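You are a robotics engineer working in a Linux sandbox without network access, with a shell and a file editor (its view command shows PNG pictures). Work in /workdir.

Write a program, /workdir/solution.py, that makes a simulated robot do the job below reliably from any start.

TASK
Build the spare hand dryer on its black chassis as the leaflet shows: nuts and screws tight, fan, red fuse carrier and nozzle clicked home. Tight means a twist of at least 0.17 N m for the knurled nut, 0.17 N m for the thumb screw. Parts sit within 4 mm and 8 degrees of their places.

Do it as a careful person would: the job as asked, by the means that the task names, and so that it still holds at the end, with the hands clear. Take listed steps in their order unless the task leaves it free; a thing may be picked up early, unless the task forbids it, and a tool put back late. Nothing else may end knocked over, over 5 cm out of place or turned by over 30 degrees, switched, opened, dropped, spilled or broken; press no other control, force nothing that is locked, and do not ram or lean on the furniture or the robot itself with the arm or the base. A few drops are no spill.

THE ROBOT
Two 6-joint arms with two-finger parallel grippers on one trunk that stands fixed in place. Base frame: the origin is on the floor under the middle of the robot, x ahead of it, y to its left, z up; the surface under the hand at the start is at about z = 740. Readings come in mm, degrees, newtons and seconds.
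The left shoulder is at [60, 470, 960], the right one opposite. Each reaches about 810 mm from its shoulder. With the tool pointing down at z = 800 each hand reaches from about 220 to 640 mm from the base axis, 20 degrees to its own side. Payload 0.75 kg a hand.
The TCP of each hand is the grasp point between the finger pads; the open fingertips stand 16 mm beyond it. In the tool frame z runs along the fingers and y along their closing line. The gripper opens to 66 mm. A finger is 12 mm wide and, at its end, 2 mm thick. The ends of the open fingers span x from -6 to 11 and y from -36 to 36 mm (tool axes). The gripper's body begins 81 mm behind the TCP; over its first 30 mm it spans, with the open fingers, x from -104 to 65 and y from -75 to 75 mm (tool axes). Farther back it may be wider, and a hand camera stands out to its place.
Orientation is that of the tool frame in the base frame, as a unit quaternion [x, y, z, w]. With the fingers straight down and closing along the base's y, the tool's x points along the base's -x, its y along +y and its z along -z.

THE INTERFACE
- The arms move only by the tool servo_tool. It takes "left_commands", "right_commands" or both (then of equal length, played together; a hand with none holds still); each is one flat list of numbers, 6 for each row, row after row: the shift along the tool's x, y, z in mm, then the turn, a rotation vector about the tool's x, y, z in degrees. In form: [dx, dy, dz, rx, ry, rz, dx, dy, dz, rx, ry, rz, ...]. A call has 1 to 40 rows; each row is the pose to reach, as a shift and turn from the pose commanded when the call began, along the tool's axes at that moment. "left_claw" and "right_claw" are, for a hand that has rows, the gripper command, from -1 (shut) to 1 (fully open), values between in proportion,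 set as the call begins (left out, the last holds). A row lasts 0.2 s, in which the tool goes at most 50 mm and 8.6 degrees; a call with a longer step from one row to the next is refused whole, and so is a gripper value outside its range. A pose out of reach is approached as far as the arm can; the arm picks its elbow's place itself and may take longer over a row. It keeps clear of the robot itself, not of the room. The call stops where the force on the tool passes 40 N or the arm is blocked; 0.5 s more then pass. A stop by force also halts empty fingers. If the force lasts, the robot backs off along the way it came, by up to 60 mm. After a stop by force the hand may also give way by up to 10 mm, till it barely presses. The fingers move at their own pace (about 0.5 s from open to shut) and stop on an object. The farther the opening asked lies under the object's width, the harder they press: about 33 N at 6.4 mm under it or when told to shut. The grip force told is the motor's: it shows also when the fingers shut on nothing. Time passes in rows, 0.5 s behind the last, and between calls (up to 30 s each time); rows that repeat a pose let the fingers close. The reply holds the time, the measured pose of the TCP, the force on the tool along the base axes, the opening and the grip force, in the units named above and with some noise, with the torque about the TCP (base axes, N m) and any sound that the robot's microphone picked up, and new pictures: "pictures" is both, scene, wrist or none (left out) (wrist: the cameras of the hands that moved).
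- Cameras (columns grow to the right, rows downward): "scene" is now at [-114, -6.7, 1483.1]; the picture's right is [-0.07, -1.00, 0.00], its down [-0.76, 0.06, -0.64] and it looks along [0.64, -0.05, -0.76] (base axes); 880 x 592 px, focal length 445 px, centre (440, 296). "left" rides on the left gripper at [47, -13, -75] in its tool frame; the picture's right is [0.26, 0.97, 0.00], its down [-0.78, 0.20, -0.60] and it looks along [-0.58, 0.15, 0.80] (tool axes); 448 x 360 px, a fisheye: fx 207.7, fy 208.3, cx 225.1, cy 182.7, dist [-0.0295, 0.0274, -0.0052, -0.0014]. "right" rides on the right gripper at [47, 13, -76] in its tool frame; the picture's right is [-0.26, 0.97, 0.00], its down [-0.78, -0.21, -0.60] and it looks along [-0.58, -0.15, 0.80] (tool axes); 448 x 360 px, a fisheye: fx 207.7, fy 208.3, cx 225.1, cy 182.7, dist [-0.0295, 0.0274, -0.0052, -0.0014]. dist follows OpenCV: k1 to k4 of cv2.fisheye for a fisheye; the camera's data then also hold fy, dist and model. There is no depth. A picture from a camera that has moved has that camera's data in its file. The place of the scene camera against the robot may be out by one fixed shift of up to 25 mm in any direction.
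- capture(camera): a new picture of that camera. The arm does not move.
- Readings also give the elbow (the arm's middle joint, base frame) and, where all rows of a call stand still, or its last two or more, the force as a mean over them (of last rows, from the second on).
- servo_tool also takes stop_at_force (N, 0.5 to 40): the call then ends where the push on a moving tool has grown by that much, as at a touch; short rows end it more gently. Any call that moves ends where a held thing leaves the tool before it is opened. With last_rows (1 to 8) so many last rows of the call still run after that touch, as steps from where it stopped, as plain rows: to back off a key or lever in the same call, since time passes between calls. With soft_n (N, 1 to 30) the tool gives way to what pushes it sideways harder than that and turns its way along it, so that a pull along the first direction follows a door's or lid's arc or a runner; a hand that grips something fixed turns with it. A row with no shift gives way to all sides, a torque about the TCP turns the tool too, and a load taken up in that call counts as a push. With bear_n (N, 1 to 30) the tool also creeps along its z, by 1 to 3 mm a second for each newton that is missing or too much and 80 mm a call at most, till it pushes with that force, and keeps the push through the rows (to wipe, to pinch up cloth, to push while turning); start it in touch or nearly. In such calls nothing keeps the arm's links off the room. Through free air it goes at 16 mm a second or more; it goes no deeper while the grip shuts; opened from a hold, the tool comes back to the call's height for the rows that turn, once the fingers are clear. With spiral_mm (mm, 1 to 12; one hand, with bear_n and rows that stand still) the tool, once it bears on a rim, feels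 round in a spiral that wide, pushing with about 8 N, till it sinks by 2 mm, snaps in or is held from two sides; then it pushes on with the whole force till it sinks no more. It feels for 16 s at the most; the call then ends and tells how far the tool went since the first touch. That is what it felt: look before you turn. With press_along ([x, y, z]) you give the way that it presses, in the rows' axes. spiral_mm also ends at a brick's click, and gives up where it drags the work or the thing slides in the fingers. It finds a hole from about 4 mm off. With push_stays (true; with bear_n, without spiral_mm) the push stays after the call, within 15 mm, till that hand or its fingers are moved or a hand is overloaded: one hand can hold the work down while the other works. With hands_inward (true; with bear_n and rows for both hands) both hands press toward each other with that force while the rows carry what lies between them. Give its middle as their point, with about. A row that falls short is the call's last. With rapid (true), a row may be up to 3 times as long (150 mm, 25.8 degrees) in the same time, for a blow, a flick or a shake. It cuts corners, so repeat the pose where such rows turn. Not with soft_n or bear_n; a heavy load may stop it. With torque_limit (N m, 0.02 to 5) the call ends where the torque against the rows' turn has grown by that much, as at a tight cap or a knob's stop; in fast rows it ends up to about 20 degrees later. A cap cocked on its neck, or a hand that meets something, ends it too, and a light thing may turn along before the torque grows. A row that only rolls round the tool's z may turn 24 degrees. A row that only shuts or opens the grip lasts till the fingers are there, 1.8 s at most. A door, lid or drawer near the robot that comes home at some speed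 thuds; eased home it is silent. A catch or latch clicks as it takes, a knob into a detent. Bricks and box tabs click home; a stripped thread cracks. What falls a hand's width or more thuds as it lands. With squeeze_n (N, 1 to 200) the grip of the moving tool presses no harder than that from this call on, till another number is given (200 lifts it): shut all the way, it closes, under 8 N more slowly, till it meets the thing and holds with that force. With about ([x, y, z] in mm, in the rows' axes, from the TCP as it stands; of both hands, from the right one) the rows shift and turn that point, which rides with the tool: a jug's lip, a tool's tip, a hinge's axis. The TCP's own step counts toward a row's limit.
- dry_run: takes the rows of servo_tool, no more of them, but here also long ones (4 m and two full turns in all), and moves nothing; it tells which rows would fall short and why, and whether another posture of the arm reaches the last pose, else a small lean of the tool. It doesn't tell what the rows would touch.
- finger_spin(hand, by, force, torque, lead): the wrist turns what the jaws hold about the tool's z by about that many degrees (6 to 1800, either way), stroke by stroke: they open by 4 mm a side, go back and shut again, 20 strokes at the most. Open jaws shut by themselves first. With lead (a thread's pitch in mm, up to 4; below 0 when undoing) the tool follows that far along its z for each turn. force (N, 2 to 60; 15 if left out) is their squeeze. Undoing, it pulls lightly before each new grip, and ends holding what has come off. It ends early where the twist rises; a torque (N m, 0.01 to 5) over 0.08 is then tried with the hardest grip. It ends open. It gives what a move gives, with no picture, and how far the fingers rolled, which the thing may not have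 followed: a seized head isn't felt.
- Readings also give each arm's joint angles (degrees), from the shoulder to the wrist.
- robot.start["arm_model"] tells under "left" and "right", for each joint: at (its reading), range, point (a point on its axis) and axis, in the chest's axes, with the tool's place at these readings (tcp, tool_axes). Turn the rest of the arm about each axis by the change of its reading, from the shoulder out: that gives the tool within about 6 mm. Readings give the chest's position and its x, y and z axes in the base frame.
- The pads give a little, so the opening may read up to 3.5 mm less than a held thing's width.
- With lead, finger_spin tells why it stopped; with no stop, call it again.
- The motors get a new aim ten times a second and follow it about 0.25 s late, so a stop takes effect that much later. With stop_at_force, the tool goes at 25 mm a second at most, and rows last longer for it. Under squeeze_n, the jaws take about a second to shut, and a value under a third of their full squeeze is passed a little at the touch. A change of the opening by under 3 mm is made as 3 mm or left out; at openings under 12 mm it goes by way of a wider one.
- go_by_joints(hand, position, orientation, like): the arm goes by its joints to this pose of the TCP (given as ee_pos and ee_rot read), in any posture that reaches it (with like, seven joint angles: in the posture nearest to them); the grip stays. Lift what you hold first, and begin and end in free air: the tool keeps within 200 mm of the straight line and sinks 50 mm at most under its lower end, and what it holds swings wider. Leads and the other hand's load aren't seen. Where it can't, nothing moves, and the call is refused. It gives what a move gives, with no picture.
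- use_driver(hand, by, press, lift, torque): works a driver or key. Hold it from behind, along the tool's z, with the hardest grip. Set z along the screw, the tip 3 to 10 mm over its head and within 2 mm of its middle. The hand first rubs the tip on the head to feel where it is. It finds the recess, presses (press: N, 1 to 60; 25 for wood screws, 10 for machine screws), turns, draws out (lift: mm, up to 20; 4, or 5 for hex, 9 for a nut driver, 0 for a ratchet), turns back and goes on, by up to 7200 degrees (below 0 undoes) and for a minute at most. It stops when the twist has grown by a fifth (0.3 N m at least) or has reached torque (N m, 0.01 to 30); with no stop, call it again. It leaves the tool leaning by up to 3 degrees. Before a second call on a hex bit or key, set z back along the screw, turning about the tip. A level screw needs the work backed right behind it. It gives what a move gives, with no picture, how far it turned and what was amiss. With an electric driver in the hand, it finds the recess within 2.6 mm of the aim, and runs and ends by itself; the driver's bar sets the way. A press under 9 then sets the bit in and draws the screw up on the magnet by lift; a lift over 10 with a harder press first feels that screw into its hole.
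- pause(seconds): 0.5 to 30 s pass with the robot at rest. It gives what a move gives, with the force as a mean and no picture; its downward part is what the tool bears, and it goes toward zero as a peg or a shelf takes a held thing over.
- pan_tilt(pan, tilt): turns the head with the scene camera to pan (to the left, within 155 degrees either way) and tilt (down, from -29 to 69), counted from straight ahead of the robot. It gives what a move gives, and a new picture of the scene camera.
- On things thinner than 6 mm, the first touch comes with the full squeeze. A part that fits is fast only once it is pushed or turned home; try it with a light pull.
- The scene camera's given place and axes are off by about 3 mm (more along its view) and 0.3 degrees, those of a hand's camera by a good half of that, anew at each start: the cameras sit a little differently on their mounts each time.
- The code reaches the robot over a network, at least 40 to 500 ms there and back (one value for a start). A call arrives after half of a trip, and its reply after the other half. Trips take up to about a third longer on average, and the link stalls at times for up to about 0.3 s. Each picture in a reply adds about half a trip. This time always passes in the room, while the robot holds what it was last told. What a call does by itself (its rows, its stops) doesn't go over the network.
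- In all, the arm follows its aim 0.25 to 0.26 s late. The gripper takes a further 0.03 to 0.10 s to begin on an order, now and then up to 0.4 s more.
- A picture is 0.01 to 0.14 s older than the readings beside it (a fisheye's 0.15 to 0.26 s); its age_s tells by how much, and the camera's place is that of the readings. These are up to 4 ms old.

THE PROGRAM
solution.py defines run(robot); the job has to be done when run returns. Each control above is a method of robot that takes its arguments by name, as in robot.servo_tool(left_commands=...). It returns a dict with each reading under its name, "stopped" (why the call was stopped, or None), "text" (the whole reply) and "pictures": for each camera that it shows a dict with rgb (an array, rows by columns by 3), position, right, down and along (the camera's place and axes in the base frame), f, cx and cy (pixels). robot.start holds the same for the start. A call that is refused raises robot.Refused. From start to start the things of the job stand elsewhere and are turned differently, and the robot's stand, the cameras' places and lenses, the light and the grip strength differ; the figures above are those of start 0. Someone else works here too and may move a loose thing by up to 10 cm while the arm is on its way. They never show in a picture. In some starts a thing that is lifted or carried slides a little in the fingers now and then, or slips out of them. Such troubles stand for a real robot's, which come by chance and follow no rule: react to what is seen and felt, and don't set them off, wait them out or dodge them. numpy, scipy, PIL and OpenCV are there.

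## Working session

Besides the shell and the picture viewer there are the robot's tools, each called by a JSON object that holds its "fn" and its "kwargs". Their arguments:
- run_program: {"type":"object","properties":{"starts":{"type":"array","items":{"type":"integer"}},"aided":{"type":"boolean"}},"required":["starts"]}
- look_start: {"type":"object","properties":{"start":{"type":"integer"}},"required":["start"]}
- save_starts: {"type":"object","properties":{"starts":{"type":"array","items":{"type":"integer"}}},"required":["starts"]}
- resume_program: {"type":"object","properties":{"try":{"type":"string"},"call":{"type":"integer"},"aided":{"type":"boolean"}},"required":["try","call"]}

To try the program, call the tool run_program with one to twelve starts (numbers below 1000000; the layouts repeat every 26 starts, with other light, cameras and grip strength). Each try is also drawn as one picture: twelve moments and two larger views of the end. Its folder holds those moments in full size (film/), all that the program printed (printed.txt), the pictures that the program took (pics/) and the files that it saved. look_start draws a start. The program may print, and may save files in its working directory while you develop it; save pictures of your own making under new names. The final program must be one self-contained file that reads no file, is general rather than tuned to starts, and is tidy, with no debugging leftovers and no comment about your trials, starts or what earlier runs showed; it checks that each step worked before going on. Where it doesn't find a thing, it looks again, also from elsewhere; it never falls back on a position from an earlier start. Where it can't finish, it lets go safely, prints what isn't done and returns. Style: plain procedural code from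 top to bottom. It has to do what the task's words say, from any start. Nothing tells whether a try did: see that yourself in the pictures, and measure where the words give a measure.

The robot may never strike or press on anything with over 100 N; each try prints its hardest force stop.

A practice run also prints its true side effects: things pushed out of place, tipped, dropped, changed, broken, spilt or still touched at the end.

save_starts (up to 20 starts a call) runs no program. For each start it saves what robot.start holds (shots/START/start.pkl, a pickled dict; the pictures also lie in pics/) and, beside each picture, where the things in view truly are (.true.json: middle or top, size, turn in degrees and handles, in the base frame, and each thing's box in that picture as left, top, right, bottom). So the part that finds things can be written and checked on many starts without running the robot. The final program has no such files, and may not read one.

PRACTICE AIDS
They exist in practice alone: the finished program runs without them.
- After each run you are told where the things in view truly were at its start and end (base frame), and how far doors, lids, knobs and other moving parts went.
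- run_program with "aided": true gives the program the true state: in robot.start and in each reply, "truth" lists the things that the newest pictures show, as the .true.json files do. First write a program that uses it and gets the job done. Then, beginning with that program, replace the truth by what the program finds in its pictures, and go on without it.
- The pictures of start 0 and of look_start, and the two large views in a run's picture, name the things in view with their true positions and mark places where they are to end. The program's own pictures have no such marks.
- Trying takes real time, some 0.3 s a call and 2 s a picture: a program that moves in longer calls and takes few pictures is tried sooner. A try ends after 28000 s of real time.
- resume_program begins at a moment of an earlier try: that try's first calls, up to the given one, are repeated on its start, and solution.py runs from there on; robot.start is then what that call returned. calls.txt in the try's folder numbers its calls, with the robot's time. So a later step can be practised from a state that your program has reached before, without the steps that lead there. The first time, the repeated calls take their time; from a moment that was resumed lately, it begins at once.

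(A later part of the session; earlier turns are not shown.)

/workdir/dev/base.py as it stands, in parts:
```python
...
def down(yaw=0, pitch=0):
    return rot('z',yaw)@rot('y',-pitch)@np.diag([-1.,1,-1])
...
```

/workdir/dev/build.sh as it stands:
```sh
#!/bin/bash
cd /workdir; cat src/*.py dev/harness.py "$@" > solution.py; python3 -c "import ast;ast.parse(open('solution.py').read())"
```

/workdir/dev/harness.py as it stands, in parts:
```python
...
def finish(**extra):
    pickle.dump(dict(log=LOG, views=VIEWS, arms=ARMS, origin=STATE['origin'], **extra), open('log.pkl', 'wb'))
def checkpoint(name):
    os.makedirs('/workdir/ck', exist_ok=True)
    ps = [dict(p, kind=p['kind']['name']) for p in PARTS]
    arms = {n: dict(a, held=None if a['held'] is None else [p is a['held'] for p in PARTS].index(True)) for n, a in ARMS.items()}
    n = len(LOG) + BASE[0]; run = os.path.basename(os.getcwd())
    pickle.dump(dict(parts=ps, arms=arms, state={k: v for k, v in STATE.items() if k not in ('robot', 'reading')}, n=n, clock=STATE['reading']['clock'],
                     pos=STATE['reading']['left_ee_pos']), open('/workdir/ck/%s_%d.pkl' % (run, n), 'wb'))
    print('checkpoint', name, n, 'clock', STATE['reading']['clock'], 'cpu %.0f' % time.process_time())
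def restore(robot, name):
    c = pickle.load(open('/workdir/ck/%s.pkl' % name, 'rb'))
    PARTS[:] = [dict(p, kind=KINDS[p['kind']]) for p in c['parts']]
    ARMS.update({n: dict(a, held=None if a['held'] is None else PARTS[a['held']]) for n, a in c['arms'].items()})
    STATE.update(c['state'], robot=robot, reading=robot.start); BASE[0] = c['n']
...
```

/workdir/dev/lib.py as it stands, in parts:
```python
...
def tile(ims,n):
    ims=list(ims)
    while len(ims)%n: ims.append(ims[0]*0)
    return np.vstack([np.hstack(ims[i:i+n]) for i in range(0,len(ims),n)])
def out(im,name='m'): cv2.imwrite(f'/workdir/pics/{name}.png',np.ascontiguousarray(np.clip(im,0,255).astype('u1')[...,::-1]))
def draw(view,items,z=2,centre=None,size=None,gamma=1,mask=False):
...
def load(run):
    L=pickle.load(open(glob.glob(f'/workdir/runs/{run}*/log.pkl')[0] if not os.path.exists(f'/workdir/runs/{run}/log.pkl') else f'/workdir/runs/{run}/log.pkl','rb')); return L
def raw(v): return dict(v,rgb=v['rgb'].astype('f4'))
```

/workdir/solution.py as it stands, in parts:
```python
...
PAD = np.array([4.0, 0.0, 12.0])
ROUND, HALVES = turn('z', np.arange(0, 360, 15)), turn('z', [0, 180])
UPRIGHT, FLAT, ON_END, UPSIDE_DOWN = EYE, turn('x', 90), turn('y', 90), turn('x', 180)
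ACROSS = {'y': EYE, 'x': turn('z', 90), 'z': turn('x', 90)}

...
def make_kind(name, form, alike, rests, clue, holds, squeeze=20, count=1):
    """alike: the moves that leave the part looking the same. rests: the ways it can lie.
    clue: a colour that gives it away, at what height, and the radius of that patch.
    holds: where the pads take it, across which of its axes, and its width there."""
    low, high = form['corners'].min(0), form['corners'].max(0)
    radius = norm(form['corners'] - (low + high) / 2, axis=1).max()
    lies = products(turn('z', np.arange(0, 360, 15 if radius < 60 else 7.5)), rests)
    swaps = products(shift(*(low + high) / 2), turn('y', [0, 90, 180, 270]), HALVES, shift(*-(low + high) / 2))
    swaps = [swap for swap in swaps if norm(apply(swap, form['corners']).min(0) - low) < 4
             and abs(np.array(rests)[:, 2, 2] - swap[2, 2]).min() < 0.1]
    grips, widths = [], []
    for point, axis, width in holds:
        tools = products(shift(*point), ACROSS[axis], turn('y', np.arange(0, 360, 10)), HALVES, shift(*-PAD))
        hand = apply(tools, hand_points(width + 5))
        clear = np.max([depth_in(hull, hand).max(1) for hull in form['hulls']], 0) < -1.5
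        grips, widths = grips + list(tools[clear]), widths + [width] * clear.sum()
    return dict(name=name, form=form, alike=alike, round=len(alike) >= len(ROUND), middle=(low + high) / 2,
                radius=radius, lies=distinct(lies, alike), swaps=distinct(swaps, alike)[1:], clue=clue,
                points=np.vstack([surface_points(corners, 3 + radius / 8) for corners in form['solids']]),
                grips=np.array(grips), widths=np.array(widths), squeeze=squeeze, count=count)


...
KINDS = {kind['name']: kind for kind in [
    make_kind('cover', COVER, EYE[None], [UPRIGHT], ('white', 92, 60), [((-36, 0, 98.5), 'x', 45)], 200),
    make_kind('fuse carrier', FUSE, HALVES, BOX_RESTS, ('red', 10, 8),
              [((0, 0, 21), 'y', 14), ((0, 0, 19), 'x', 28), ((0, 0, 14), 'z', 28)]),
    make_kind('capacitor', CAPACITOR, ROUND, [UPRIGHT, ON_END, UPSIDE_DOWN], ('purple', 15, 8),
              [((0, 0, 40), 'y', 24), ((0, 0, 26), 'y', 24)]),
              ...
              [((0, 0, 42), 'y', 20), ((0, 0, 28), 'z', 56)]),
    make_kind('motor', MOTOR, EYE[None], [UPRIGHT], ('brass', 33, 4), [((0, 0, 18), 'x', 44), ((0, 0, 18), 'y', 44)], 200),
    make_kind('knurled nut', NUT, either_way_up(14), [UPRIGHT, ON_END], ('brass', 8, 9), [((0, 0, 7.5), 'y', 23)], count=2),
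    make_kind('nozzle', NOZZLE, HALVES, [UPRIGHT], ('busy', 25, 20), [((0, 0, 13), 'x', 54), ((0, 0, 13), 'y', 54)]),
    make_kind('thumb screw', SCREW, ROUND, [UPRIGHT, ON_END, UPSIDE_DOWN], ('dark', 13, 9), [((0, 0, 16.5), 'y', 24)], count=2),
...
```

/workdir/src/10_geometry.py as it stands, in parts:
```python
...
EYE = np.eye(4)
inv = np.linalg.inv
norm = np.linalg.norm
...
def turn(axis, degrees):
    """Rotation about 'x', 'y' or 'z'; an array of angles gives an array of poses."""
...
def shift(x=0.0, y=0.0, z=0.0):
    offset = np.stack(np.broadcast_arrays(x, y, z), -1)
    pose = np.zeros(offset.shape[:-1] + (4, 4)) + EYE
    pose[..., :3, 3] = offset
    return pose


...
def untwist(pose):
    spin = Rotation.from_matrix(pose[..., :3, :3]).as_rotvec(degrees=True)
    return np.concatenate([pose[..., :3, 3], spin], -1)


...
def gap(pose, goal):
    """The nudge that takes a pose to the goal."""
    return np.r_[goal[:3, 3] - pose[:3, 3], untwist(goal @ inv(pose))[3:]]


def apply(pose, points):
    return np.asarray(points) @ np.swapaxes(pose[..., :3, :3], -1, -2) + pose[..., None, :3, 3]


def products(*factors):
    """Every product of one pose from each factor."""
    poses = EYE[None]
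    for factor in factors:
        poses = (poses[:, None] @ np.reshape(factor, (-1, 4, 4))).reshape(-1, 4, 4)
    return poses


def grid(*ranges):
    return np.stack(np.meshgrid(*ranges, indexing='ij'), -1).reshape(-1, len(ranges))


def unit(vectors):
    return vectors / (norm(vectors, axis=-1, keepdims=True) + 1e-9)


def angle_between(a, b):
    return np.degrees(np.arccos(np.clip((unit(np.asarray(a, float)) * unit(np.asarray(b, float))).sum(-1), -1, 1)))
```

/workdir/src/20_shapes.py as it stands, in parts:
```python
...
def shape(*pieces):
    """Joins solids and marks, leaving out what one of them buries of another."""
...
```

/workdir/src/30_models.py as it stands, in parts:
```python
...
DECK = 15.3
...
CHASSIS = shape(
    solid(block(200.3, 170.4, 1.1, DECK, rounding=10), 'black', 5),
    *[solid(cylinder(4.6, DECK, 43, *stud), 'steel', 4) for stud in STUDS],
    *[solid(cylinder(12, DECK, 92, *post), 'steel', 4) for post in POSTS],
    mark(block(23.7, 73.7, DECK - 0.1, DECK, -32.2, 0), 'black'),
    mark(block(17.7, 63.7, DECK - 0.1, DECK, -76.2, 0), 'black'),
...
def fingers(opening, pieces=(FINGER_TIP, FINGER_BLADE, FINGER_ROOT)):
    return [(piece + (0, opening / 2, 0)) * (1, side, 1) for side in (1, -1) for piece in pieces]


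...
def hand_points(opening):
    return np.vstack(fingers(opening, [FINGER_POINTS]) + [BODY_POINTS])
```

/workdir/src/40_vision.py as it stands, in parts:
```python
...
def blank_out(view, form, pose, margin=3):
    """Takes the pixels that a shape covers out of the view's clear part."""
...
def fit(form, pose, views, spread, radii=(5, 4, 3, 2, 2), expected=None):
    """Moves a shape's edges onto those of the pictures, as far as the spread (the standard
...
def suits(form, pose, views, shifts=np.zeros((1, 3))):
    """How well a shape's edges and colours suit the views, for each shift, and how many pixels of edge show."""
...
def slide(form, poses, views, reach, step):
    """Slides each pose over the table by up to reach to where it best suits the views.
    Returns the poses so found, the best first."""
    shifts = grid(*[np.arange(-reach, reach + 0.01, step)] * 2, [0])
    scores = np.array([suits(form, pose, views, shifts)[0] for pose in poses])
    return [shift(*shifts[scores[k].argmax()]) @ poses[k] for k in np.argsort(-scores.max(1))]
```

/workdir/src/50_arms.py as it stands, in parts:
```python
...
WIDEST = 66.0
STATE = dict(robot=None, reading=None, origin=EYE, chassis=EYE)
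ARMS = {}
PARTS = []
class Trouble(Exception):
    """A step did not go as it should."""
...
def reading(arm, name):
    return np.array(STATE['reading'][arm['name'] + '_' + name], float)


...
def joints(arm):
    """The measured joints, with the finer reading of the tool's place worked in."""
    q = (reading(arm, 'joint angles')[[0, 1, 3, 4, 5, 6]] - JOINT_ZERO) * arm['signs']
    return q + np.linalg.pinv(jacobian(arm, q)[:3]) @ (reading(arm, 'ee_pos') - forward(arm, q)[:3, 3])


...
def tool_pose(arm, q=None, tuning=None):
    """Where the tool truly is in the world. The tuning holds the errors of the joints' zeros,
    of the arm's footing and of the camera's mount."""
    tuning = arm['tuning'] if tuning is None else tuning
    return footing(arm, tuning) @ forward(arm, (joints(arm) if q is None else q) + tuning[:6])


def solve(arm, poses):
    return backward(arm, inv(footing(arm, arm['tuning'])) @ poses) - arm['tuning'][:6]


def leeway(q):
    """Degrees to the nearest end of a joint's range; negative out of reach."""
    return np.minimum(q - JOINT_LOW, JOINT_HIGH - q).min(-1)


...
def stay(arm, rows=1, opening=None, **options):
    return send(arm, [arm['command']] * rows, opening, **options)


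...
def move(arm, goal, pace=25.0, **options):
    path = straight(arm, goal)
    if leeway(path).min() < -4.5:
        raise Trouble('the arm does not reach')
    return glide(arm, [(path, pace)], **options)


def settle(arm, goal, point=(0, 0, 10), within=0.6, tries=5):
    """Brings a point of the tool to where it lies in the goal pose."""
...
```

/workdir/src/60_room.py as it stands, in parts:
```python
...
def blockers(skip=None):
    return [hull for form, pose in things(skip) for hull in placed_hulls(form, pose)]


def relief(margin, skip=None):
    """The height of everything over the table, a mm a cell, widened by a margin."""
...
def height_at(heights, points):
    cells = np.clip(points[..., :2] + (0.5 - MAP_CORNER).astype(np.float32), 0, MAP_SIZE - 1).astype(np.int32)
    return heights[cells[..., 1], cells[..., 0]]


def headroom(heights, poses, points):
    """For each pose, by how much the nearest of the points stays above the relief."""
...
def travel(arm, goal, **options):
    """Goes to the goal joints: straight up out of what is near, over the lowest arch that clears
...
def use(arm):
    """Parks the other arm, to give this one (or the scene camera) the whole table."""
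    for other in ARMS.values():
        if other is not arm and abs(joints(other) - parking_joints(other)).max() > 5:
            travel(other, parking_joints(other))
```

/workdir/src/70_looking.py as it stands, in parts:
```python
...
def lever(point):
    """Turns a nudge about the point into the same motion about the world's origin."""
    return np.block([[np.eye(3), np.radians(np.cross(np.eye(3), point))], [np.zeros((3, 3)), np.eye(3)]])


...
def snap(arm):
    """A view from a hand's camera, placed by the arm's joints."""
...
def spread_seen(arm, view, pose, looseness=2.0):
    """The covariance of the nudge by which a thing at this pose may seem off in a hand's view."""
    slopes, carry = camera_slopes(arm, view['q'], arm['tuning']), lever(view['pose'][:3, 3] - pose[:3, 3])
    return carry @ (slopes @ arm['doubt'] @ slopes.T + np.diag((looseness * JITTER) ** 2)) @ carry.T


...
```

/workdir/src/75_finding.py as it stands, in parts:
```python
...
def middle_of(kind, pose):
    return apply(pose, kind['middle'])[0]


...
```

```bash
cd /workdir; cat > src/80_planning.py <<'E'


# ---------------------------------------------------------------- choosing how to take a part

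NEVER = 1e4
TRANSFER = 100
OPEN_BY = 14


def opening_for(width):
    return min(width + OPEN_BY, WIDEST)


def tool_costs(arm, tools, opening, maps, slant=3):
    """What it costs the arm to be at each tool pose, in tilt and in lack of room. The maps are
    reliefs with a narrow and with a wide margin; slant is how far the closing line may be from level."""
    tilt = angle_between(tools[:, :3, 2], (0, 0, -1))
    costs = np.full(len(tools), NEVER)
    good = np.nonzero((tilt < 68) & (abs(tools[:, 2, 1]) < np.sin(np.radians(slant))))[0]
    room = np.minimum(leeway(solve(arm, tools[good])), leeway(solve(arm, shift(z=35) @ tools[good])) + 1)
    good, room = good[room > 2], room[room > 2]
    tight, wide = [headroom(heights, tools[good], hand_points(opening)) for heights in maps]
    costs[good] = (0.3 * tilt[good] + 0.8 * np.maximum(tilt[good] - 45, 0) + 3 * np.maximum(12 - room, 0)
                   + 60 * abs(tools[good, 2, 1]) + 8 * np.maximum(2.5 - tight, 0) + 25 * (wide < 0) + NEVER * (tight < 0.5))
    return costs


def grasps(arm, kind, poses, maps, slant=3, seated=False):
    """For each pose of a part and each grip: the cost of the arm's best way to hold it so, and the
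    look-alike of the pose that goes with it."""
    alikes = poses[:, None] @ kind['alike']
    tools = alikes[:, :, None] @ kind['grips']
    costs = np.empty(tools.shape[:3])
    for width in set(kind['widths']):
        chosen = tools[:, :, kind['widths'] == width]
        found = tool_costs(arm, chosen.reshape(-1, 4, 4), opening_for(width), maps, slant)
        costs[:, :, kind['widths'] == width] = found.reshape(chosen.shape[:3])
    if seated:
        tilt = angle_between(tools[..., :3, 2], (0, 0, -1))
        costs += 0.3 * tilt + 5 * np.maximum(tilt - 32, 0)
    return costs.min(1), alikes[np.arange(len(poses))[:, None], costs.argmin(1)]


def free_spots(part, count=7):
    """Places on the board, well apart, with room to set the part down. Those that both arms reach come first."""
    room = cv2.distanceTransform((abs(relief(0, part)) < 1).astype(np.uint8), cv2.DIST_L2, 5)
    spots = grid(np.arange(-190, 121, 10), np.arange(-370, 371, 10), [0])
    spare = height_at(room, spots) - part['kind']['radius']
    distances = [norm((spots + STATE['origin'][:3, 3] - arm['shoulder'])[:, :2], axis=1) for arm in ARMS.values()]
    worth = np.where(spare > 3, 2 * np.minimum(spare, 30) - np.max(distances, 0), -NEVER)
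    chosen = []
    while len(chosen) < count and worth.max() > -NEVER:
        chosen.append(spots[worth.argmax()])
        worth[norm(spots - chosen[-1], axis=1) < 30 + 12 * len(chosen)] = -NEVER
    return chosen


def stages(part):
    """The poses in which the part can be set down on the way, and a cost for how easily it tips or rolls there."""
    kind = part['kind']
    lies = kind['lies'] @ shift(*-kind['middle'])
    corners = apply(lies, kind['form']['corners'])
    lowest = corners[..., 2].min(1)
    feet = np.where(corners[..., 2:] < lowest[:, None, None] + 1, corners[..., :2] @ ROUND[:, :2, 0].T, -1)
    risks = np.minimum(-8 * lowest / np.maximum(feet.max(1).min(1), 0.1), 60)
    spots = free_spots(part)
    poses = products([shift(*spot) for spot in spots] or np.zeros((0, 4, 4)), shift(z=-lowest) @ lies)
    return poses, np.tile(risks, len(spots))


def plan(part, seat):
    """The first transfer of the cheapest way to the seat, which may lead over stages where the part
    is set down and taken anew. Returns the whole cost, the arm, the grip, the look-alike of the
    part's pose to take it at, the pose to bring it to, and whether that is the seat."""
    kind, arms = part['kind'], list(ARMS.values())
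    maps = relief(3, part), relief(9, part)

    def table(poses, **options):
        costs, alikes = zip(*[grasps(arm, kind, poses, maps, **options) for arm in arms])
        return np.hstack(costs) + np.tile(kind['flaws'], 2), np.hstack(alikes)

    starts, start_poses = table(part['pose'][None], slant=36)
    ends, end_poses = table(seat[None], seated=True)
    onward = ends
    if (starts + ends).min() > 0.8 * TRANSFER:
        poses, risks = stages(part)
        stops, stop_poses = table(poses)
        end_poses = np.vstack([end_poses, stop_poses])
        for _ in range(3):
            remaining = TRANSFER + risks + (stops + onward.min(0)).min(1)
            onward = np.vstack([ends, stops + remaining[:, None]])
    end, way = np.unravel_index((starts + onward).argmin(), onward.shape)
    side, grip = divmod(way, len(kind['grips']))
    return starts[0, way] + onward[end, way], arms[side], grip, start_poses[0, way], end_poses[end, way], end == 0
E
python3 - <<'E'
s=open('/workdir/src/55_kinds.py').read()
s=s.replace("grips, widths = [], []\n    for point, axis, width in holds:","grips, widths, flaws = [], [], []\n    for rank, (point, axis, width) in enumerate(holds):")
s=s.replace("grips, widths = grips + list(tools[clear]), widths + [width] * clear.sum()","grips += list(tools[clear])\n        widths += [width] * clear.sum()\n        flaws += [4 * rank] * clear.sum()")
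s=s.replace("widths=np.array(widths), squeeze","widths=np.array(widths), flaws=np.array(flaws), squeeze")
s=s.replace("holds: where the pads take it, across which of its axes, and its width there.","holds, the best first: where the pads take it, across which of its axes, and its width there.")
open('/workdir/src/55_kinds.py','w').write(s)
E
cat >> dev/lib.py <<'E'
def restore_ck(name):
    c = pickle.load(open('/workdir/ck/%s.pkl' % name, 'rb'))
    PARTS[:] = [dict(p, kind=KINDS[p['kind']]) for p in c['parts']]
    ARMS.update({n: dict(a, held=None if a['held'] is None else PARTS[a['held']]) for n, a in c['arms'].items()})
    STATE.update(c['state'])
def named(n): return [p for p in PARTS if p['kind']['name'] == n]
E
cat > dev/p1.py <<'E'
exec(open('/workdir/dev/lib.py').read())
restore_ck('019_start0_133')
F=5
SE=[('motor mount',shift(46,58,DECK)),('motor mount',shift(46,-58,DECK)),('motor',shift(46,0,DECK+12)@turn('z',90)),
('knurled nut',shift(46,58,43)),('knurled nut',shift(46,-58,43)),('fan wheel',shift(46,0,63)),('air filter',shift(-28.2,-66,F)),('heater cassette',shift(-32.2,0,F)@turn('z',90)),
('fuse carrier',shift(-68.2,60,F)@turn('z',90)),('capacitor',shift(-14.2,62,F)),('sensor board',shift(-76.2,0,F)@turn('z',90)),('cover',shift(z=3)),
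('thumb screw',shift(86,69,94)),('thumb screw',shift(-86,-69,94)),('nozzle',shift(-36,0,100)@turn('z',90))]
for n,seat in SE:
    t=time.time()
    part=min([p for p in named(n) if not p['home']],key=lambda p:plan(p,seat)[0])
    for k in range(5):
        t=time.time()
        c,arm,g,a,b,done=plan(part,seat); K=part['kind']
        tl=lambda p:int(angle_between((p@K['grips'][g])[:3,2],(0,0,-1)))
        print(n,round(c),arm['name'],'w',K['widths'][g],'from',middle_of(K,a).round(),'tilt',tl(a),'to',middle_of(K,b).round(),'up',b[:3,2].round(1),'tilt',tl(b),done,'%.1fs'%(time.time()-t))
        part['pose']=b
        if done or c>NEVER: break
    part['home']=True; part['pose']=seat
E
python3 dev/p1.py
```

```text
motor mount 62 right w 20 from [-183.   78.    5.] tilt 29 to [46. 58. 21.] up [0. 0. 1.] tilt 30 True 0.1s
motor mount 15 right w 20 from [-192.  -97.    5.] tilt 8 to [ 46. -58.  21.] up [0. 0. 1.] tilt 10 True 0.1s
motor 10000 left w 44 from [-12. 256.  25.] tilt 0 to [46.  0. 52.] up [0. 0. 1.] tilt 0 True 0.2s
knurled nut 62 right w 23 from [-23. 117.   7.] tilt 29 to [46. 58. 50.] up [0. 0. 1.] tilt 30 True 0.1s
knurled nut 129 left w 23 from [108. 271.   7.] tilt 19 to [-160.   70.    7.] up [0. 0. 1.] tilt 20 False 1.2s
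knurled nut 9 right w 23 from [-160.   70.    7.] tilt 10 to [ 46. -58.  50.] up [0. 0. 1.] tilt 10 True 0.1s
fan wheel 167 left w 56 from [ 55. 164.   9.] tilt 19 to [-150.   70.    9.] up [0. 0. 1.] tilt 20 False 1.1s
fan wheel 26 right w 56 from [-150.   70.    9.] tilt 20 to [46.  0. 72.] up [0. 0. 1.] tilt 20 True 0.1s
air filter 129 left w 16 from [-202.  320.   28.] tilt 0 to [-150.   70.   28.] up [0. 0. 1.] tilt 0 False 2.5s
air filter 0 right w 16 from [-150.   70.   28.] tilt 0 to [-28. -66.  33.] up [0. 0. 1.] tilt 0 True 0.0s
heater cassette 46 right w 20 from [-125.  188.   28.] tilt 30 to [-32.   0.  33.] up [0. 0. 1.] tilt 30 True 0.0s
fuse carrier 269 left w 28 from [126. 179.   7.] tilt 40 to [-150.   70.   14.] up [-0.9  0.5  0. ] tilt 50 False 2.9s
fuse carrier 52 left w 14 from [-150.   70.   14.] tilt 60 to [-68.  60.  19.] up [0. 0. 1.] tilt 30 True 0.0s
capacitor 27 left w 24 from [-20. 316.  25.] tilt 29 to [-14.  62.  30.] up [0. 0. 1.] tilt 30 True 0.1s
sensor board 187 left w 56 from [-56. 426.  -3.] tilt 44 to [-150.   70.   27.] up [0. 0. 1.] tilt 50 False 0.9s
sensor board 0 right w 9 from [-150.   70.   27.] tilt 0 to [-76.   0.  32.] up [0. 0. 1.] tilt 0 True 0.0s
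cover 9 right w 45 from [  27. -327.   52.] tilt 10 to [ 0.  0. 56.] up [0. 0. 1.] tilt 10 True 0.0s
thumb screw 83 right w 24 from [-172.   11.   10.] tilt 40 to [ 86.  69. 105.] up [0. 0. 1.] tilt 40 True 1.0s
thumb screw 0 right w 24 from [-160. -213.   15.] tilt 0 to [-86. -69. 105.] up [0. 0. 1.] tilt 0 True 0.1s
nozzle 10 right w 54 from [-160. -305.   13.] tilt 10 to [-36.   0. 113.] up [0. 0. 1.] tilt 10 True 0.0s
```

```bash
cd /workdir; python3 - <<'E'
s=open('/workdir/src/55_kinds.py').read()
s=s.replace("ACROSS = {'y': EYE, 'x': turn('z', 90), 'z': turn('x', 90)}","ACROSS = {'y': EYE, 'x': turn('z', 90), 'z': turn('x', 90), 'any': ROUND[:12]}")
s=s.replace("[((0, 0, 18), 'x', 44), ((0, 0, 18), 'y', 44)]","[((0, 0, 18), 'any', 44)]").replace("[((0, 0, 13), 'x', 54), ((0, 0, 13), 'y', 54)]","[((0, 0, 13), 'any', 54)]")
open('/workdir/src/55_kinds.py','w').write(s)
E
python3 dev/p1.py | grep -E "^(motor [0-9]|nozzle)"
cat > src/85_handling.py <<'E'


# ---------------------------------------------------------------- taking and putting down

def opening_of(arm):
    return float(reading(arm, 'opening'))


def open_to(arm, opening):
    if abs(opening_of(arm) - opening) > 3:
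        stay(arm, opening=opening)


def best_fit(form, seeds, view, spread, expected):
    """The best of the fits from several seeds, and how well it suits the view."""
    found = []
    for seed in seeds:
        pose, _, matched, length = fit(form, seed, [view], spread, (6, 4, 3, 2, 2), expected)
        away = gap(expected, pose)
        score = suits(form, pose, [view])[0][0] + matched - 0.4 * length - 2 * away @ inv(spread) @ away
        found.append((score, score / (length + 60), pose))
    return max(found, key=lambda entry: entry[0])[:0:-1]


def seen_again(arm, view, part, pose):
    """Where a view shows a part that should be at this pose, and how well."""
    kind = part['kind']
    view = dict(view, blockers=blockers(part))
    spread = spread_seen(arm, view, pose) + np.diag(np.square([1.5, 1.5, 0.5, 2, 2, 2]))
    seeds = [pose] + slide(kind['form'], [pose], [view], 6, 1)
    return best_fit(kind['form'], seeds, view, spread, pose)


def feel_load(arm, view):
    """Mends the hold by where the view shows the part between the fingers. Returns how well it does."""
    form, tool = arm['held']['kind']['form'], view['tool']
    pads, pose = tool @ shift(*PAD), tool @ arm['hold']
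    carry = lever(pads[:3, 3] - pose[:3, 3]) @ np.kron(np.eye(2), tool[:3, :3])
    spread = carry @ np.diag(np.square([2.5, 0.5, 2.5, 1.5, 8, 1.5])) @ carry.T
    slips = [EYE, *shift(x=[-4, 4]), *shift(z=[-4, 4]), *turn('y', [-12, 12])]
    pose, quality = best_fit(form, pads @ np.array(slips) @ inv(pads) @ pose, view, spread, pose)
    if quality > 0.1:
        print('   hold', untwist(shift(*-PAD) @ inv(tool) @ pose @ inv(arm['hold']) @ shift(*PAD)), round(quality, 2))
        arm['hold'] = inv(tool) @ pose
    return quality


def way_out(tool, distance):
    """The shift upward, square to the closing line, by which the fingers leave or meet a part."""
    return shift(*distance * unit((0, 0, 1) - tool[2, 1] * tool[:3, 1]))


def pick(arm, part, grip, pose):
    """Takes the part, which should be at this pose, with this grip."""
    kind = part['kind']
    grip, width = kind['grips'][grip], kind['widths'][grip]
    tool = pose @ grip
    above = max(28, apply(pose, kind['form']['corners'])[:, 2].max() - apply(tool, PAD)[0, 2] + 16)
    use(arm)
    travel(arm, solve(arm, way_out(tool, above) @ tool), opening=opening_for(width))
    seen, quality = seen_again(arm, snap(arm), part, pose)
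    print('   seen', gap(pose, seen), round(quality, 2))
    if quality < 0.3:
        raise Trouble('the %s is not where it was' % kind['name'])
    tool = seen @ grip
    settle(arm, way_out(tool, above - 10) @ tool, PAD, 2)
    move(arm, tool, 10)
    settle(arm, tool, PAD, 1.0, 3)
    print('   at', gap(tool @ shift(*PAD), tool_pose(arm) @ shift(*PAD)))
    stay(arm, opening=0, squeeze_n=kind['squeeze'])
    print('   opening', opening_of(arm), reading(arm, 'grip_force'))
    if not -6 < opening_of(arm) - width < 3:
        raise Trouble('the fingers did not get the %s' % kind['name'])
    hold = inv(tool_pose(arm)) @ seen
    middle = apply(hold @ grip, PAD)[0]
    arm.update(held=part, width=width, hold=shift(y=-middle[1]) @ hold)
    move(arm, way_out(tool, 20) @ tool, 10)


def let_go(arm):
    """Opens the fingers and takes them up off the part."""
    part = arm['held']
    part['pose'] = tool_pose(arm) @ arm['hold']
    stay(arm, opening=opening_for(arm['width']), squeeze_n=200)
    arm['held'] = None
    move(arm, shift(z=25) @ tool_pose(arm), 10)
E
cat > dev/x5.py <<'E'
def run(robot):
    try:
        restore(robot,'019_start0_133')
        seat=shift(46,-58,DECK)
        part=min(named('motor mount'),key=lambda p:plan(p,seat)[0])
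        c,arm,g,a,b,done=plan(part,seat)
        pick(arm,part,g,a)
        print(feel_load(arm,snap(arm)))
        travel(arm,solve(arm,shift(z=28+10)@b@inv(arm['hold'])))
        for k in range(2):
            v=snap(arm); print(feel_load(arm,v))
            blank_out(v,part['kind']['form'],v['tool']@arm['hold'])
            seen,inf,m,l=fit(CHASSIS,EYE,[v],spread_seen(arm,v,EYE)+np.diag(np.square([1,1,.1,.05,.05,.5])))
            print('chassis',untwist(seen),m,l, 'at seat',gap(b,seen@b))
            goal=seen@b
            tip=apply(arm['hold'],(0,0,6))[0]
            settle(arm,shift(z=28+4)@goal@inv(arm['hold']),tip)
            print('miss',gap(goal,tool_pose(arm)@arm['hold']))
        checkpoint('hover')
        for z in (24,18,10,2):
            r=move(arm,shift(z=z)@goal@inv(arm['hold']),4,free=False)
            print(z,gap(goal,tool_pose(arm)@arm['hold']),reading(arm,'wrist_force'))
        print(feel_load(arm,snap(arm)))
        let_go(arm)
        snap(arm)
        checkpoint('done')
    except Exception: traceback.print_exc(file=sys.stdout)
    finish()
E
dev/build.sh dev/x5.py
```

```text
motor 10000 left w 44 from [-12. 256.  25.] tilt 0 to [46.  0. 52.] up [0. 0. 1.] tilt 0 True 0.7s
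nozzle 9 right w 54 from [-160. -305.   13.] tilt 9 to [-36.   0. 113.] up [0. 0. 1.] tilt 10 True 0.1s
```

{"fn": "resume_program", "kwargs": {"try": "019_start0", "call": 133}}

```text
start 0: the program ran to its end; ended at 457 s after 29 calls; force stops 0; side effects: none; picture: runs/020_start0/film.png
truly, at the start (base frame, mm): motor middle [508.0, 186.0, 774.0], turned -6.0 degrees; dryer cover middle [547.0, -397.0, 802.0], turned -13.0 degrees; heater cassette middle [395.0, 118.0, 777.0], turned -90.0 degrees; sensor board middle [463.0, 356.0, 746.0], turned 15.0 degrees; air filter middle [317.0, 250.0, 777.0], turned -29.0 degrees; capacitor middle [500.0, 246.0, 775.0], turned -152.0 degrees; motor mount middle [328.0, -167.0, 755.0], turned -133.0 degrees; motor mount middle [337.0, 8.0, 755.0], turned 116.0 degrees; fan wheel middle [575.0, 94.0, 758.0], turned 167.0 degrees; fuse carrier middle [646.0, 109.0, 756.0], turned 141.0 degrees; nozzle middle [360.0, -375.0, 762.0], turned -90.0 degrees; knurled nut middle [627.0, 201.0, 756.0], turned -52.0 degrees; thumb screw middle [348.0, -59.0, 760.0], turned -27.0 degrees; knurled nut middle [497.0, 47.0, 756.0], turned -100.0 degrees; thumb screw middle [360.0, -283.0, 764.0], turned 90.0 degrees; grey work board middle [485.0, -70.0, 751.0], turned -90.0 degrees
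truly, at the end (base frame, mm): motor middle [508.0, 186.0, 774.0], turned -6.0 degrees; dryer cover middle [547.0, -397.0, 802.0], turned -13.0 degrees; heater cassette middle [395.0, 118.0, 777.0], turned -90.0 degrees; sensor board middle [463.0, 356.0, 746.0], turned 15.0 degrees; air filter middle [317.0, 250.0, 777.0], turned -28.0 degrees; capacitor middle [500.0, 246.0, 775.0], turned -152.0 degrees; motor mount middle [328.0, -167.0, 755.0], turned -133.0 degrees; motor mount middle [570.0, -127.0, 793.0], turned -5.0 degrees; fan wheel middle [575.0, 94.0, 758.0], turned 167.0 degrees; fuse carrier middle [646.0, 109.0, 756.0], turned 141.0 degrees; nozzle middle [360.0, -375.0, 762.0], turned -90.0 degrees; knurled nut middle [627.0, 201.0, 756.0], turned -52.0 degrees; thumb screw middle [348.0, -59.0, 760.0], turned -27.0 degrees; knurled nut middle [497.0, 47.0, 756.0], turned -100.0 degrees; thumb screw middle [360.0, -283.0, 764.0], turned 90.0 degrees; dryer chassis middle [520.0, -70.0, 795.0], turned -90.0 degrees
   seen [ 0.31 -0.37 -0.01  0.87  0.56 -0.02] 1.14
   at [ 0.5   0.62  0.13  0.3  -0.11  0.09]
   opening 18.2 9.5
   hold [-0.57 -0.31  0.72 -0.29  1.16 -0.04] 1.4
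1.4016499283669983
   hold [-0.66  0.    0.79 -0.09 -8.52 -0.06] 0.73
0.7274627964073371
chassis [ 0.22 -0.62 -0.11 -0.14  0.02  0.05] 857.4826311751843 1067.2699958797 at seat [ 0.28 -0.54  0.02 -0.14  0.02  0.05]
miss [ 0.31  1.52 32.82  0.26 -0.31  0.05]
   hold [ 0.72 -0.03 -1.02 -0.26  7.68 -0.06] 1.15
1.1462013135100242
chassis [ 0.08 -0.61 -0.03 -0.12  0.    0.02] 813.0567932538169 1028.386877762936 at seat [ 0.1  -0.57  0.09 -0.12  0.    0.02]
miss [ 0.05 -0.03 32.24 -0.33  0.36 -0.1 ]
checkpoint hover 154 clock 442.9 cpu 3
24 [ 2.1   1.65 26.69  0.08 -0.17 -0.02] [0.4 1.7 3.4]
18 [ 3.35  1.52 23.68  0.23 -0.35 -0.07] [5.4 4.3 8.2]
10 [ 4.9   1.97 21.27  0.36 -0.78 -0.16] [ 8.4  3.7 12. ]
2 [ 6.39  2.78 16.75  0.57 -1.4   0.03] [ 5.7  2.3 12.5]
   hold [ 1.65 -0.14 -0.08 -0.01  0.1   0.01] 0.66
0.6635066125573904
checkpoint done 162 clock 456.6 cpu 3
```

```bash
cd /workdir; cat > dev/v.py <<'E'
exec(open('/workdir/dev/lib.py').read())
run=sys.argv[1]; idx=eval(sys.argv[2]); z=float(sys.argv[3]) if len(sys.argv)>3 else 2.5
L=load(run); ims=[]
print([(k,v['call'],v['tag']) for k,v in enumerate(L['views'])][-14:])
for i in idx:
    v=raw(L['views'][i]); items=[]
    if len(sys.argv)>4:
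        if v['held']: items.append((KINDS[v['held']]['form'],v['tool']@v['hold']))
        items.append((CHASSIS,v['chassis']))
    im=draw(v,items,z,apply(v['tool'],PAD+(0,0,8))[0],(500,400),.7); cv2.putText(im,str(v['call']),(3,14),0,.5,(255,255,0)); ims.append(im)
out(tile(ims,min(3,len(ims))))
E
python3 dev/v.py 020_start0 "range(6)" 2.5 1
```

```text
[(0, 135, 'pick'), (1, 144, 'run'), (2, 146, 'run'), (3, 152, 'run'), (4, 159, 'run'), (5, 162, 'run')]
```

View /workdir/pics/m.png

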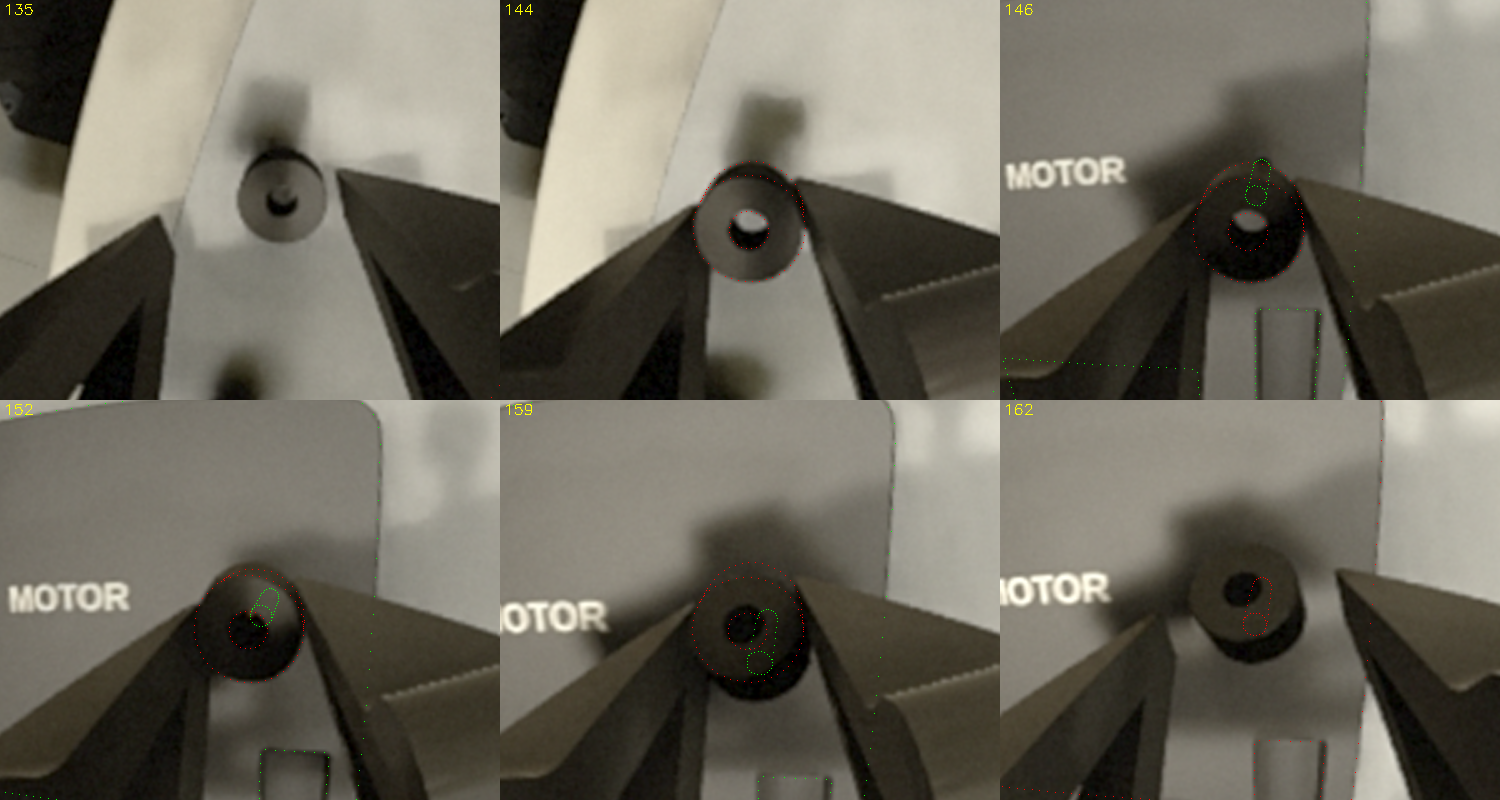

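```bash
cd /workdir; cat > dev/j.py <<'E'
exec(open('/workdir/dev/lib.py').read())
L=load(sys.argv[1]); base=int(sys.argv[2]); h=sys.argv[3]; a,b=int(sys.argv[4]),int(sys.argv[5])
ARMS.update(L['arms']); STATE['origin']=L['origin']; arm=ARMS[h]; last=None
for k,(c,kw,r,t) in enumerate(L['log']):
    n=base+k+1
    if 'left_ee_pos' not in r: continue
    STATE['reading']=r; q=joints(arm); T=tool_pose(arm,q)
    if a<=n<=b:
        rows=np.reshape(kw.get(h+'_commands',np.zeros(6)),(-1,6))
        print(n,c[:5],len(rows),'pad',apply(T,PAD)[0],'dq',q-(last if last is not None else q),'F',np.array(r[h+'_wrist_force']),'T',np.array(r[h+'_ft_torque']),r[h+'_opening'],{k:v for k,v in kw.items() if 'commands' not in k}, r['stopped'] or '')
    last=q
E
python3 dev/j.py 020_start0 133 right 134 162; python3 - <<'E'
exec(open('/workdir/dev/lib.py').read())
L=load('020_start0'); print(L['log'][22][2]['text']); print(L['arms']['right']['sag'],L['arms']['right']['tuning'])
E
```

```text
134 servo 23 pad [-187.56   79.78   32.93] dq [0. 0. 0. 0. 0. 0.] F [-0.1  1.4  1.8] T [-0.09  0.13  0.12] 33.9 {'right_claw': 0.030303030303030276} 
135 servo 1 pad [-188.22   78.09   30.4 ] dq [-0.07  0.25  0.02  0.08  0.25  0.  ] F [-4.2 -4.8  2.9] T [ 0.02 -0.09 -0.08] 33.9 {'pictures': 'wrist'} 
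136 servo 3 pad [-180.34   75.93   22.25] dq [-1.2   0.87  0.21  1.33 -1.47 -1.4 ] F [1.4 3.1 2.8] T [-0.12  0.   -0.09] 33.9 {} 
137 servo 3 pad [-180.07   76.12   22.02] dq [ 0.06 -0.01  0.04 -0.21 -0.17  0.3 ] F [ 8.6 11.6 -4.3] T [-0.07  0.11  0.11] 33.9 {} 
138 servo 3 pad [-181.81   76.72   22.01] dq [ 0.27 -0.02 -0.   -0.28  0.07 -0.1 ] F [ 2.   3.4 -5.7] T [ 0.09  0.06 -0.15] 33.9 {} 
139 servo 4 pad [-181.82   76.93    4.36] dq [ 0.03  1.91 -0.01  0.18 -1.81 -0.5 ] F [-3.3 -6.8  4.8] T [-0.14  0.04 -0.09] 33.9 {} 
140 servo 3 pad [-182.06   79.45    5.23] dq [-0.06 -0.06  0.07  0.79 -0.51 -0.5 ] F [ 8.4 11.4 -5.6] T [-0.17  0.05  0.03] 33.9 {} 
141 servo 3 pad [-181.86   78.52    5.9 ] dq [ 0.06 -0.3   0.42 -0.38 -0.28  0.2 ] F [ 9.8 13.2 -5.7] T [-0.04  0.1   0.05] 33.9 {} 
142 servo 1 pad [-182.26   78.31    6.1 ] dq [ 0.02 -0.08  0.11  0.01 -0.    0.  ] F [ 7.9 11.5 -0.1] T [ 0.07 -0.1   0.04] 18.2 {'squeeze_n': 12, 'right_claw': -1.0} 
143 servo 4 pad [-183.14   76.97   23.89] dq [ 0.02 -1.88 -0.13 -0.39  2.37  0.6 ] F [ 1.2  0.8 -6.5] T [ 0.17 -0.05  0.03] 18.2 {} 
144 servo 1 pad [-182.93   77.29   24.98] dq [-0.   -0.09 -0.04 -0.    0.05  0.  ] F [ 2.1  0.9 -6.3] T [ 0.14 -0.05  0.07] 18.2 {'pictures': 'wrist'} 
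145 servo 38 pad [ 47.5  -57.85  63.97] dq [ -20.76    5.68  -19.21  -15.12    8.3  -264.4 ] F [1.2 2.2 4.7] T [-0.11  0.05 -0.12] 18.2 {} 
146 servo 1 pad [ 47.29 -58.04  63.48] dq [-0.   -0.01  0.12 -0.   -0.07 -0.1 ] F [1.1 1.3 3. ] T [-0.14  0.09 -0.09] 18.2 {'pictures': 'wrist'} 
147 servo 4 pad [ 47.66 -58.52  52.43] dq [  0.97  -4.95  13.27  -4.28 -15.25   3.2 ] F [15.2  9.5 -5.4] T [-0.01  0.1   0.1 ] 18.2 {} 
148 servo 3 pad [ 46.43 -58.36  54.26] dq [ 0.16 -0.41  0.47 -0.31 -0.12  0.2 ] F [10.2  5.9 -5.8] T [ 0.11 -0.07  0.07] 18.2 {} 
149 servo 3 pad [ 46.77 -57.81  56.64] dq [-0.01 -0.29  0.12  0.1  -0.15  0.2 ] F [12.4  8.5 -5.2] T [-0.05 -0.11  0.13] 18.2 {} 
150 servo 3 pad [ 47.52 -56.93  56.82] dq [ 0.01 -0.02  0.09  0.   -0.44  0.  ] F [-4.3 -3.3  1. ] T [ 0.02 -0.13  0.13] 18.2 {} 
151 servo 3 pad [ 47.72 -57.04  56.72] dq [-0.02  0.02 -0.02 -0.   -0.01  0.1 ] F [5.7 4.8 0.9] T [-0.18  0.11  0.1 ] 18.2 {} 
152 servo 1 pad [ 47.61 -57.14  56.52] dq [-0.01 -0.01  0.05  0.02 -0.04  0.  ] F [6.1 4.  0.5] T [-0.18  0.08  0.1 ] 18.2 {'pictures': 'wrist'} 
153 servo 4 pad [ 45.27 -58.96  56.62] dq [ -1.1    4.68 -10.59   4.48  12.69  -3.9 ] F [-15.6  -9.3   1.4] T [ 0.03 -0.12 -0.08] 18.2 {} 
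154 servo 3 pad [ 46.86 -58.71  55.08] dq [-0.05  1.35 -2.44  0.01  1.98  0.  ] F [-15.8 -10.5   0.6] T [ 0.04 -0.14  0.05] 18.2 {} 
155 servo 5 pad [ 48.85 -57.08  49.54] dq [ 0.    0.48  0.24  0.   -1.4   0.  ] F [0.4 1.7 3.4] T [-0.12  0.1   0.09] 18.2 {} 
156 servo 5 pad [ 50.07 -57.23  46.52] dq [-0.09  0.27  0.09  0.   -0.6   0.  ] F [5.4 4.3 8.2] T [-0.17  0.23  0.03] 18.2 {} 
157 servo 6 pad [ 51.56 -56.79  44.12] dq [ 0.01  0.2   0.14 -0.2  -0.76  0.2 ] F [ 8.4  3.7 12. ] T [-0.23  0.31  0.09] 18.9 {} 
158 servo 7 pad [ 52.98 -56.    39.61] dq [ 0.04  0.23  0.56 -0.22 -1.41  0.  ] F [ 5.7  2.3 12.5] T [-0.22  0.36 -0.08] 19.2 {} 
159 servo 1 pad [ 52.98 -56.    39.21] dq [-0.    0.    0.08 -0.   -0.12  0.  ] F [ 4.   1.9 13.5] T [-0.21  0.29 -0.05] 18.9 {'pictures': 'wrist'} 
160 servo 1 pad [ 48.78 -57.74  25.65] dq [-0.02  1.21  0.12  0.39  0.01 -0.1 ] F [-4.7 -3.7  3.3] T [ 0.05 -0.14 -0.08] 33.9 {'squeeze_n': 200, 'right_claw': 0.030303030303030276} 
161 servo 5 pad [ 48.1  -57.53  46.75] dq [-0.01 -1.35 -1.63  0.3   3.55 -0.2 ] F [ 0.9  2.1 -5.7] T [-0.04 -0.17  0.02] 33.9 {} 
162 servo 1 pad [ 48.31 -57.42  47.24] dq [-0.   -0.03 -0.02 -0.   -0.01  0.  ] F [ 1.3  0.9 -5.1] T [ 0.04 -0.13  0.02] 33.9 {'pictures': 'wrist'} 
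clock: 446.7
left_ee_pos: [318.3, 507.2, 1057.4]
left_ee_rot: [-0.068, 0.998, 0.001, 0.011]
left_wrist_force: [0.5, 0.2, -0.5]
left_ft_torque: [-0.02, 0.01, 0.01]
left_opening: 65.9
left_grip_force: 0.2
left_joint angles: [-8.2, -19.4, 0.0, 110.5, 0.0, 87.6, -0.5]
left_elbow: [17.0, 464.4, 1262.9]
right_ee_pos: [562.1, -123.5, 809.3]
right_ee_rot: [0.986, 0.124, 0.103, -0.036]
right_wrist_force: [5.4, 4.3, 8.2]
right_ft_torque: [-0.17, 0.23, 0.03]
right_opening: 18.2
right_grip_force: 9.7
right_joint angles: [35.2, 54.4, 0.0, 51.4, -2.2, 61.8, -158.3]
right_elbow: [287.9, -309.0, 1085.9]
right joints allow a turn about the tool's z of: [330.0, -10.0]
chest position: [-0.3, 0.0, 959.9]
chest axes: [[1.0, 0.0, 0.0002], [0.0, 1.0, 0.0], [-0.0002, 0.0, 1.0]]
head pan, tilt: [-4.0, 48.0]
[ 0.09  1.42  0.81  0.02  0.   -0.12] [  0.29   0.02   0.26  -1.23   2.47   0.06   0.72   4.75 -13.55  -0.    -0.14   0.01  -0.03  -0.15   0.2   -0.16   0.04   0.04]
```

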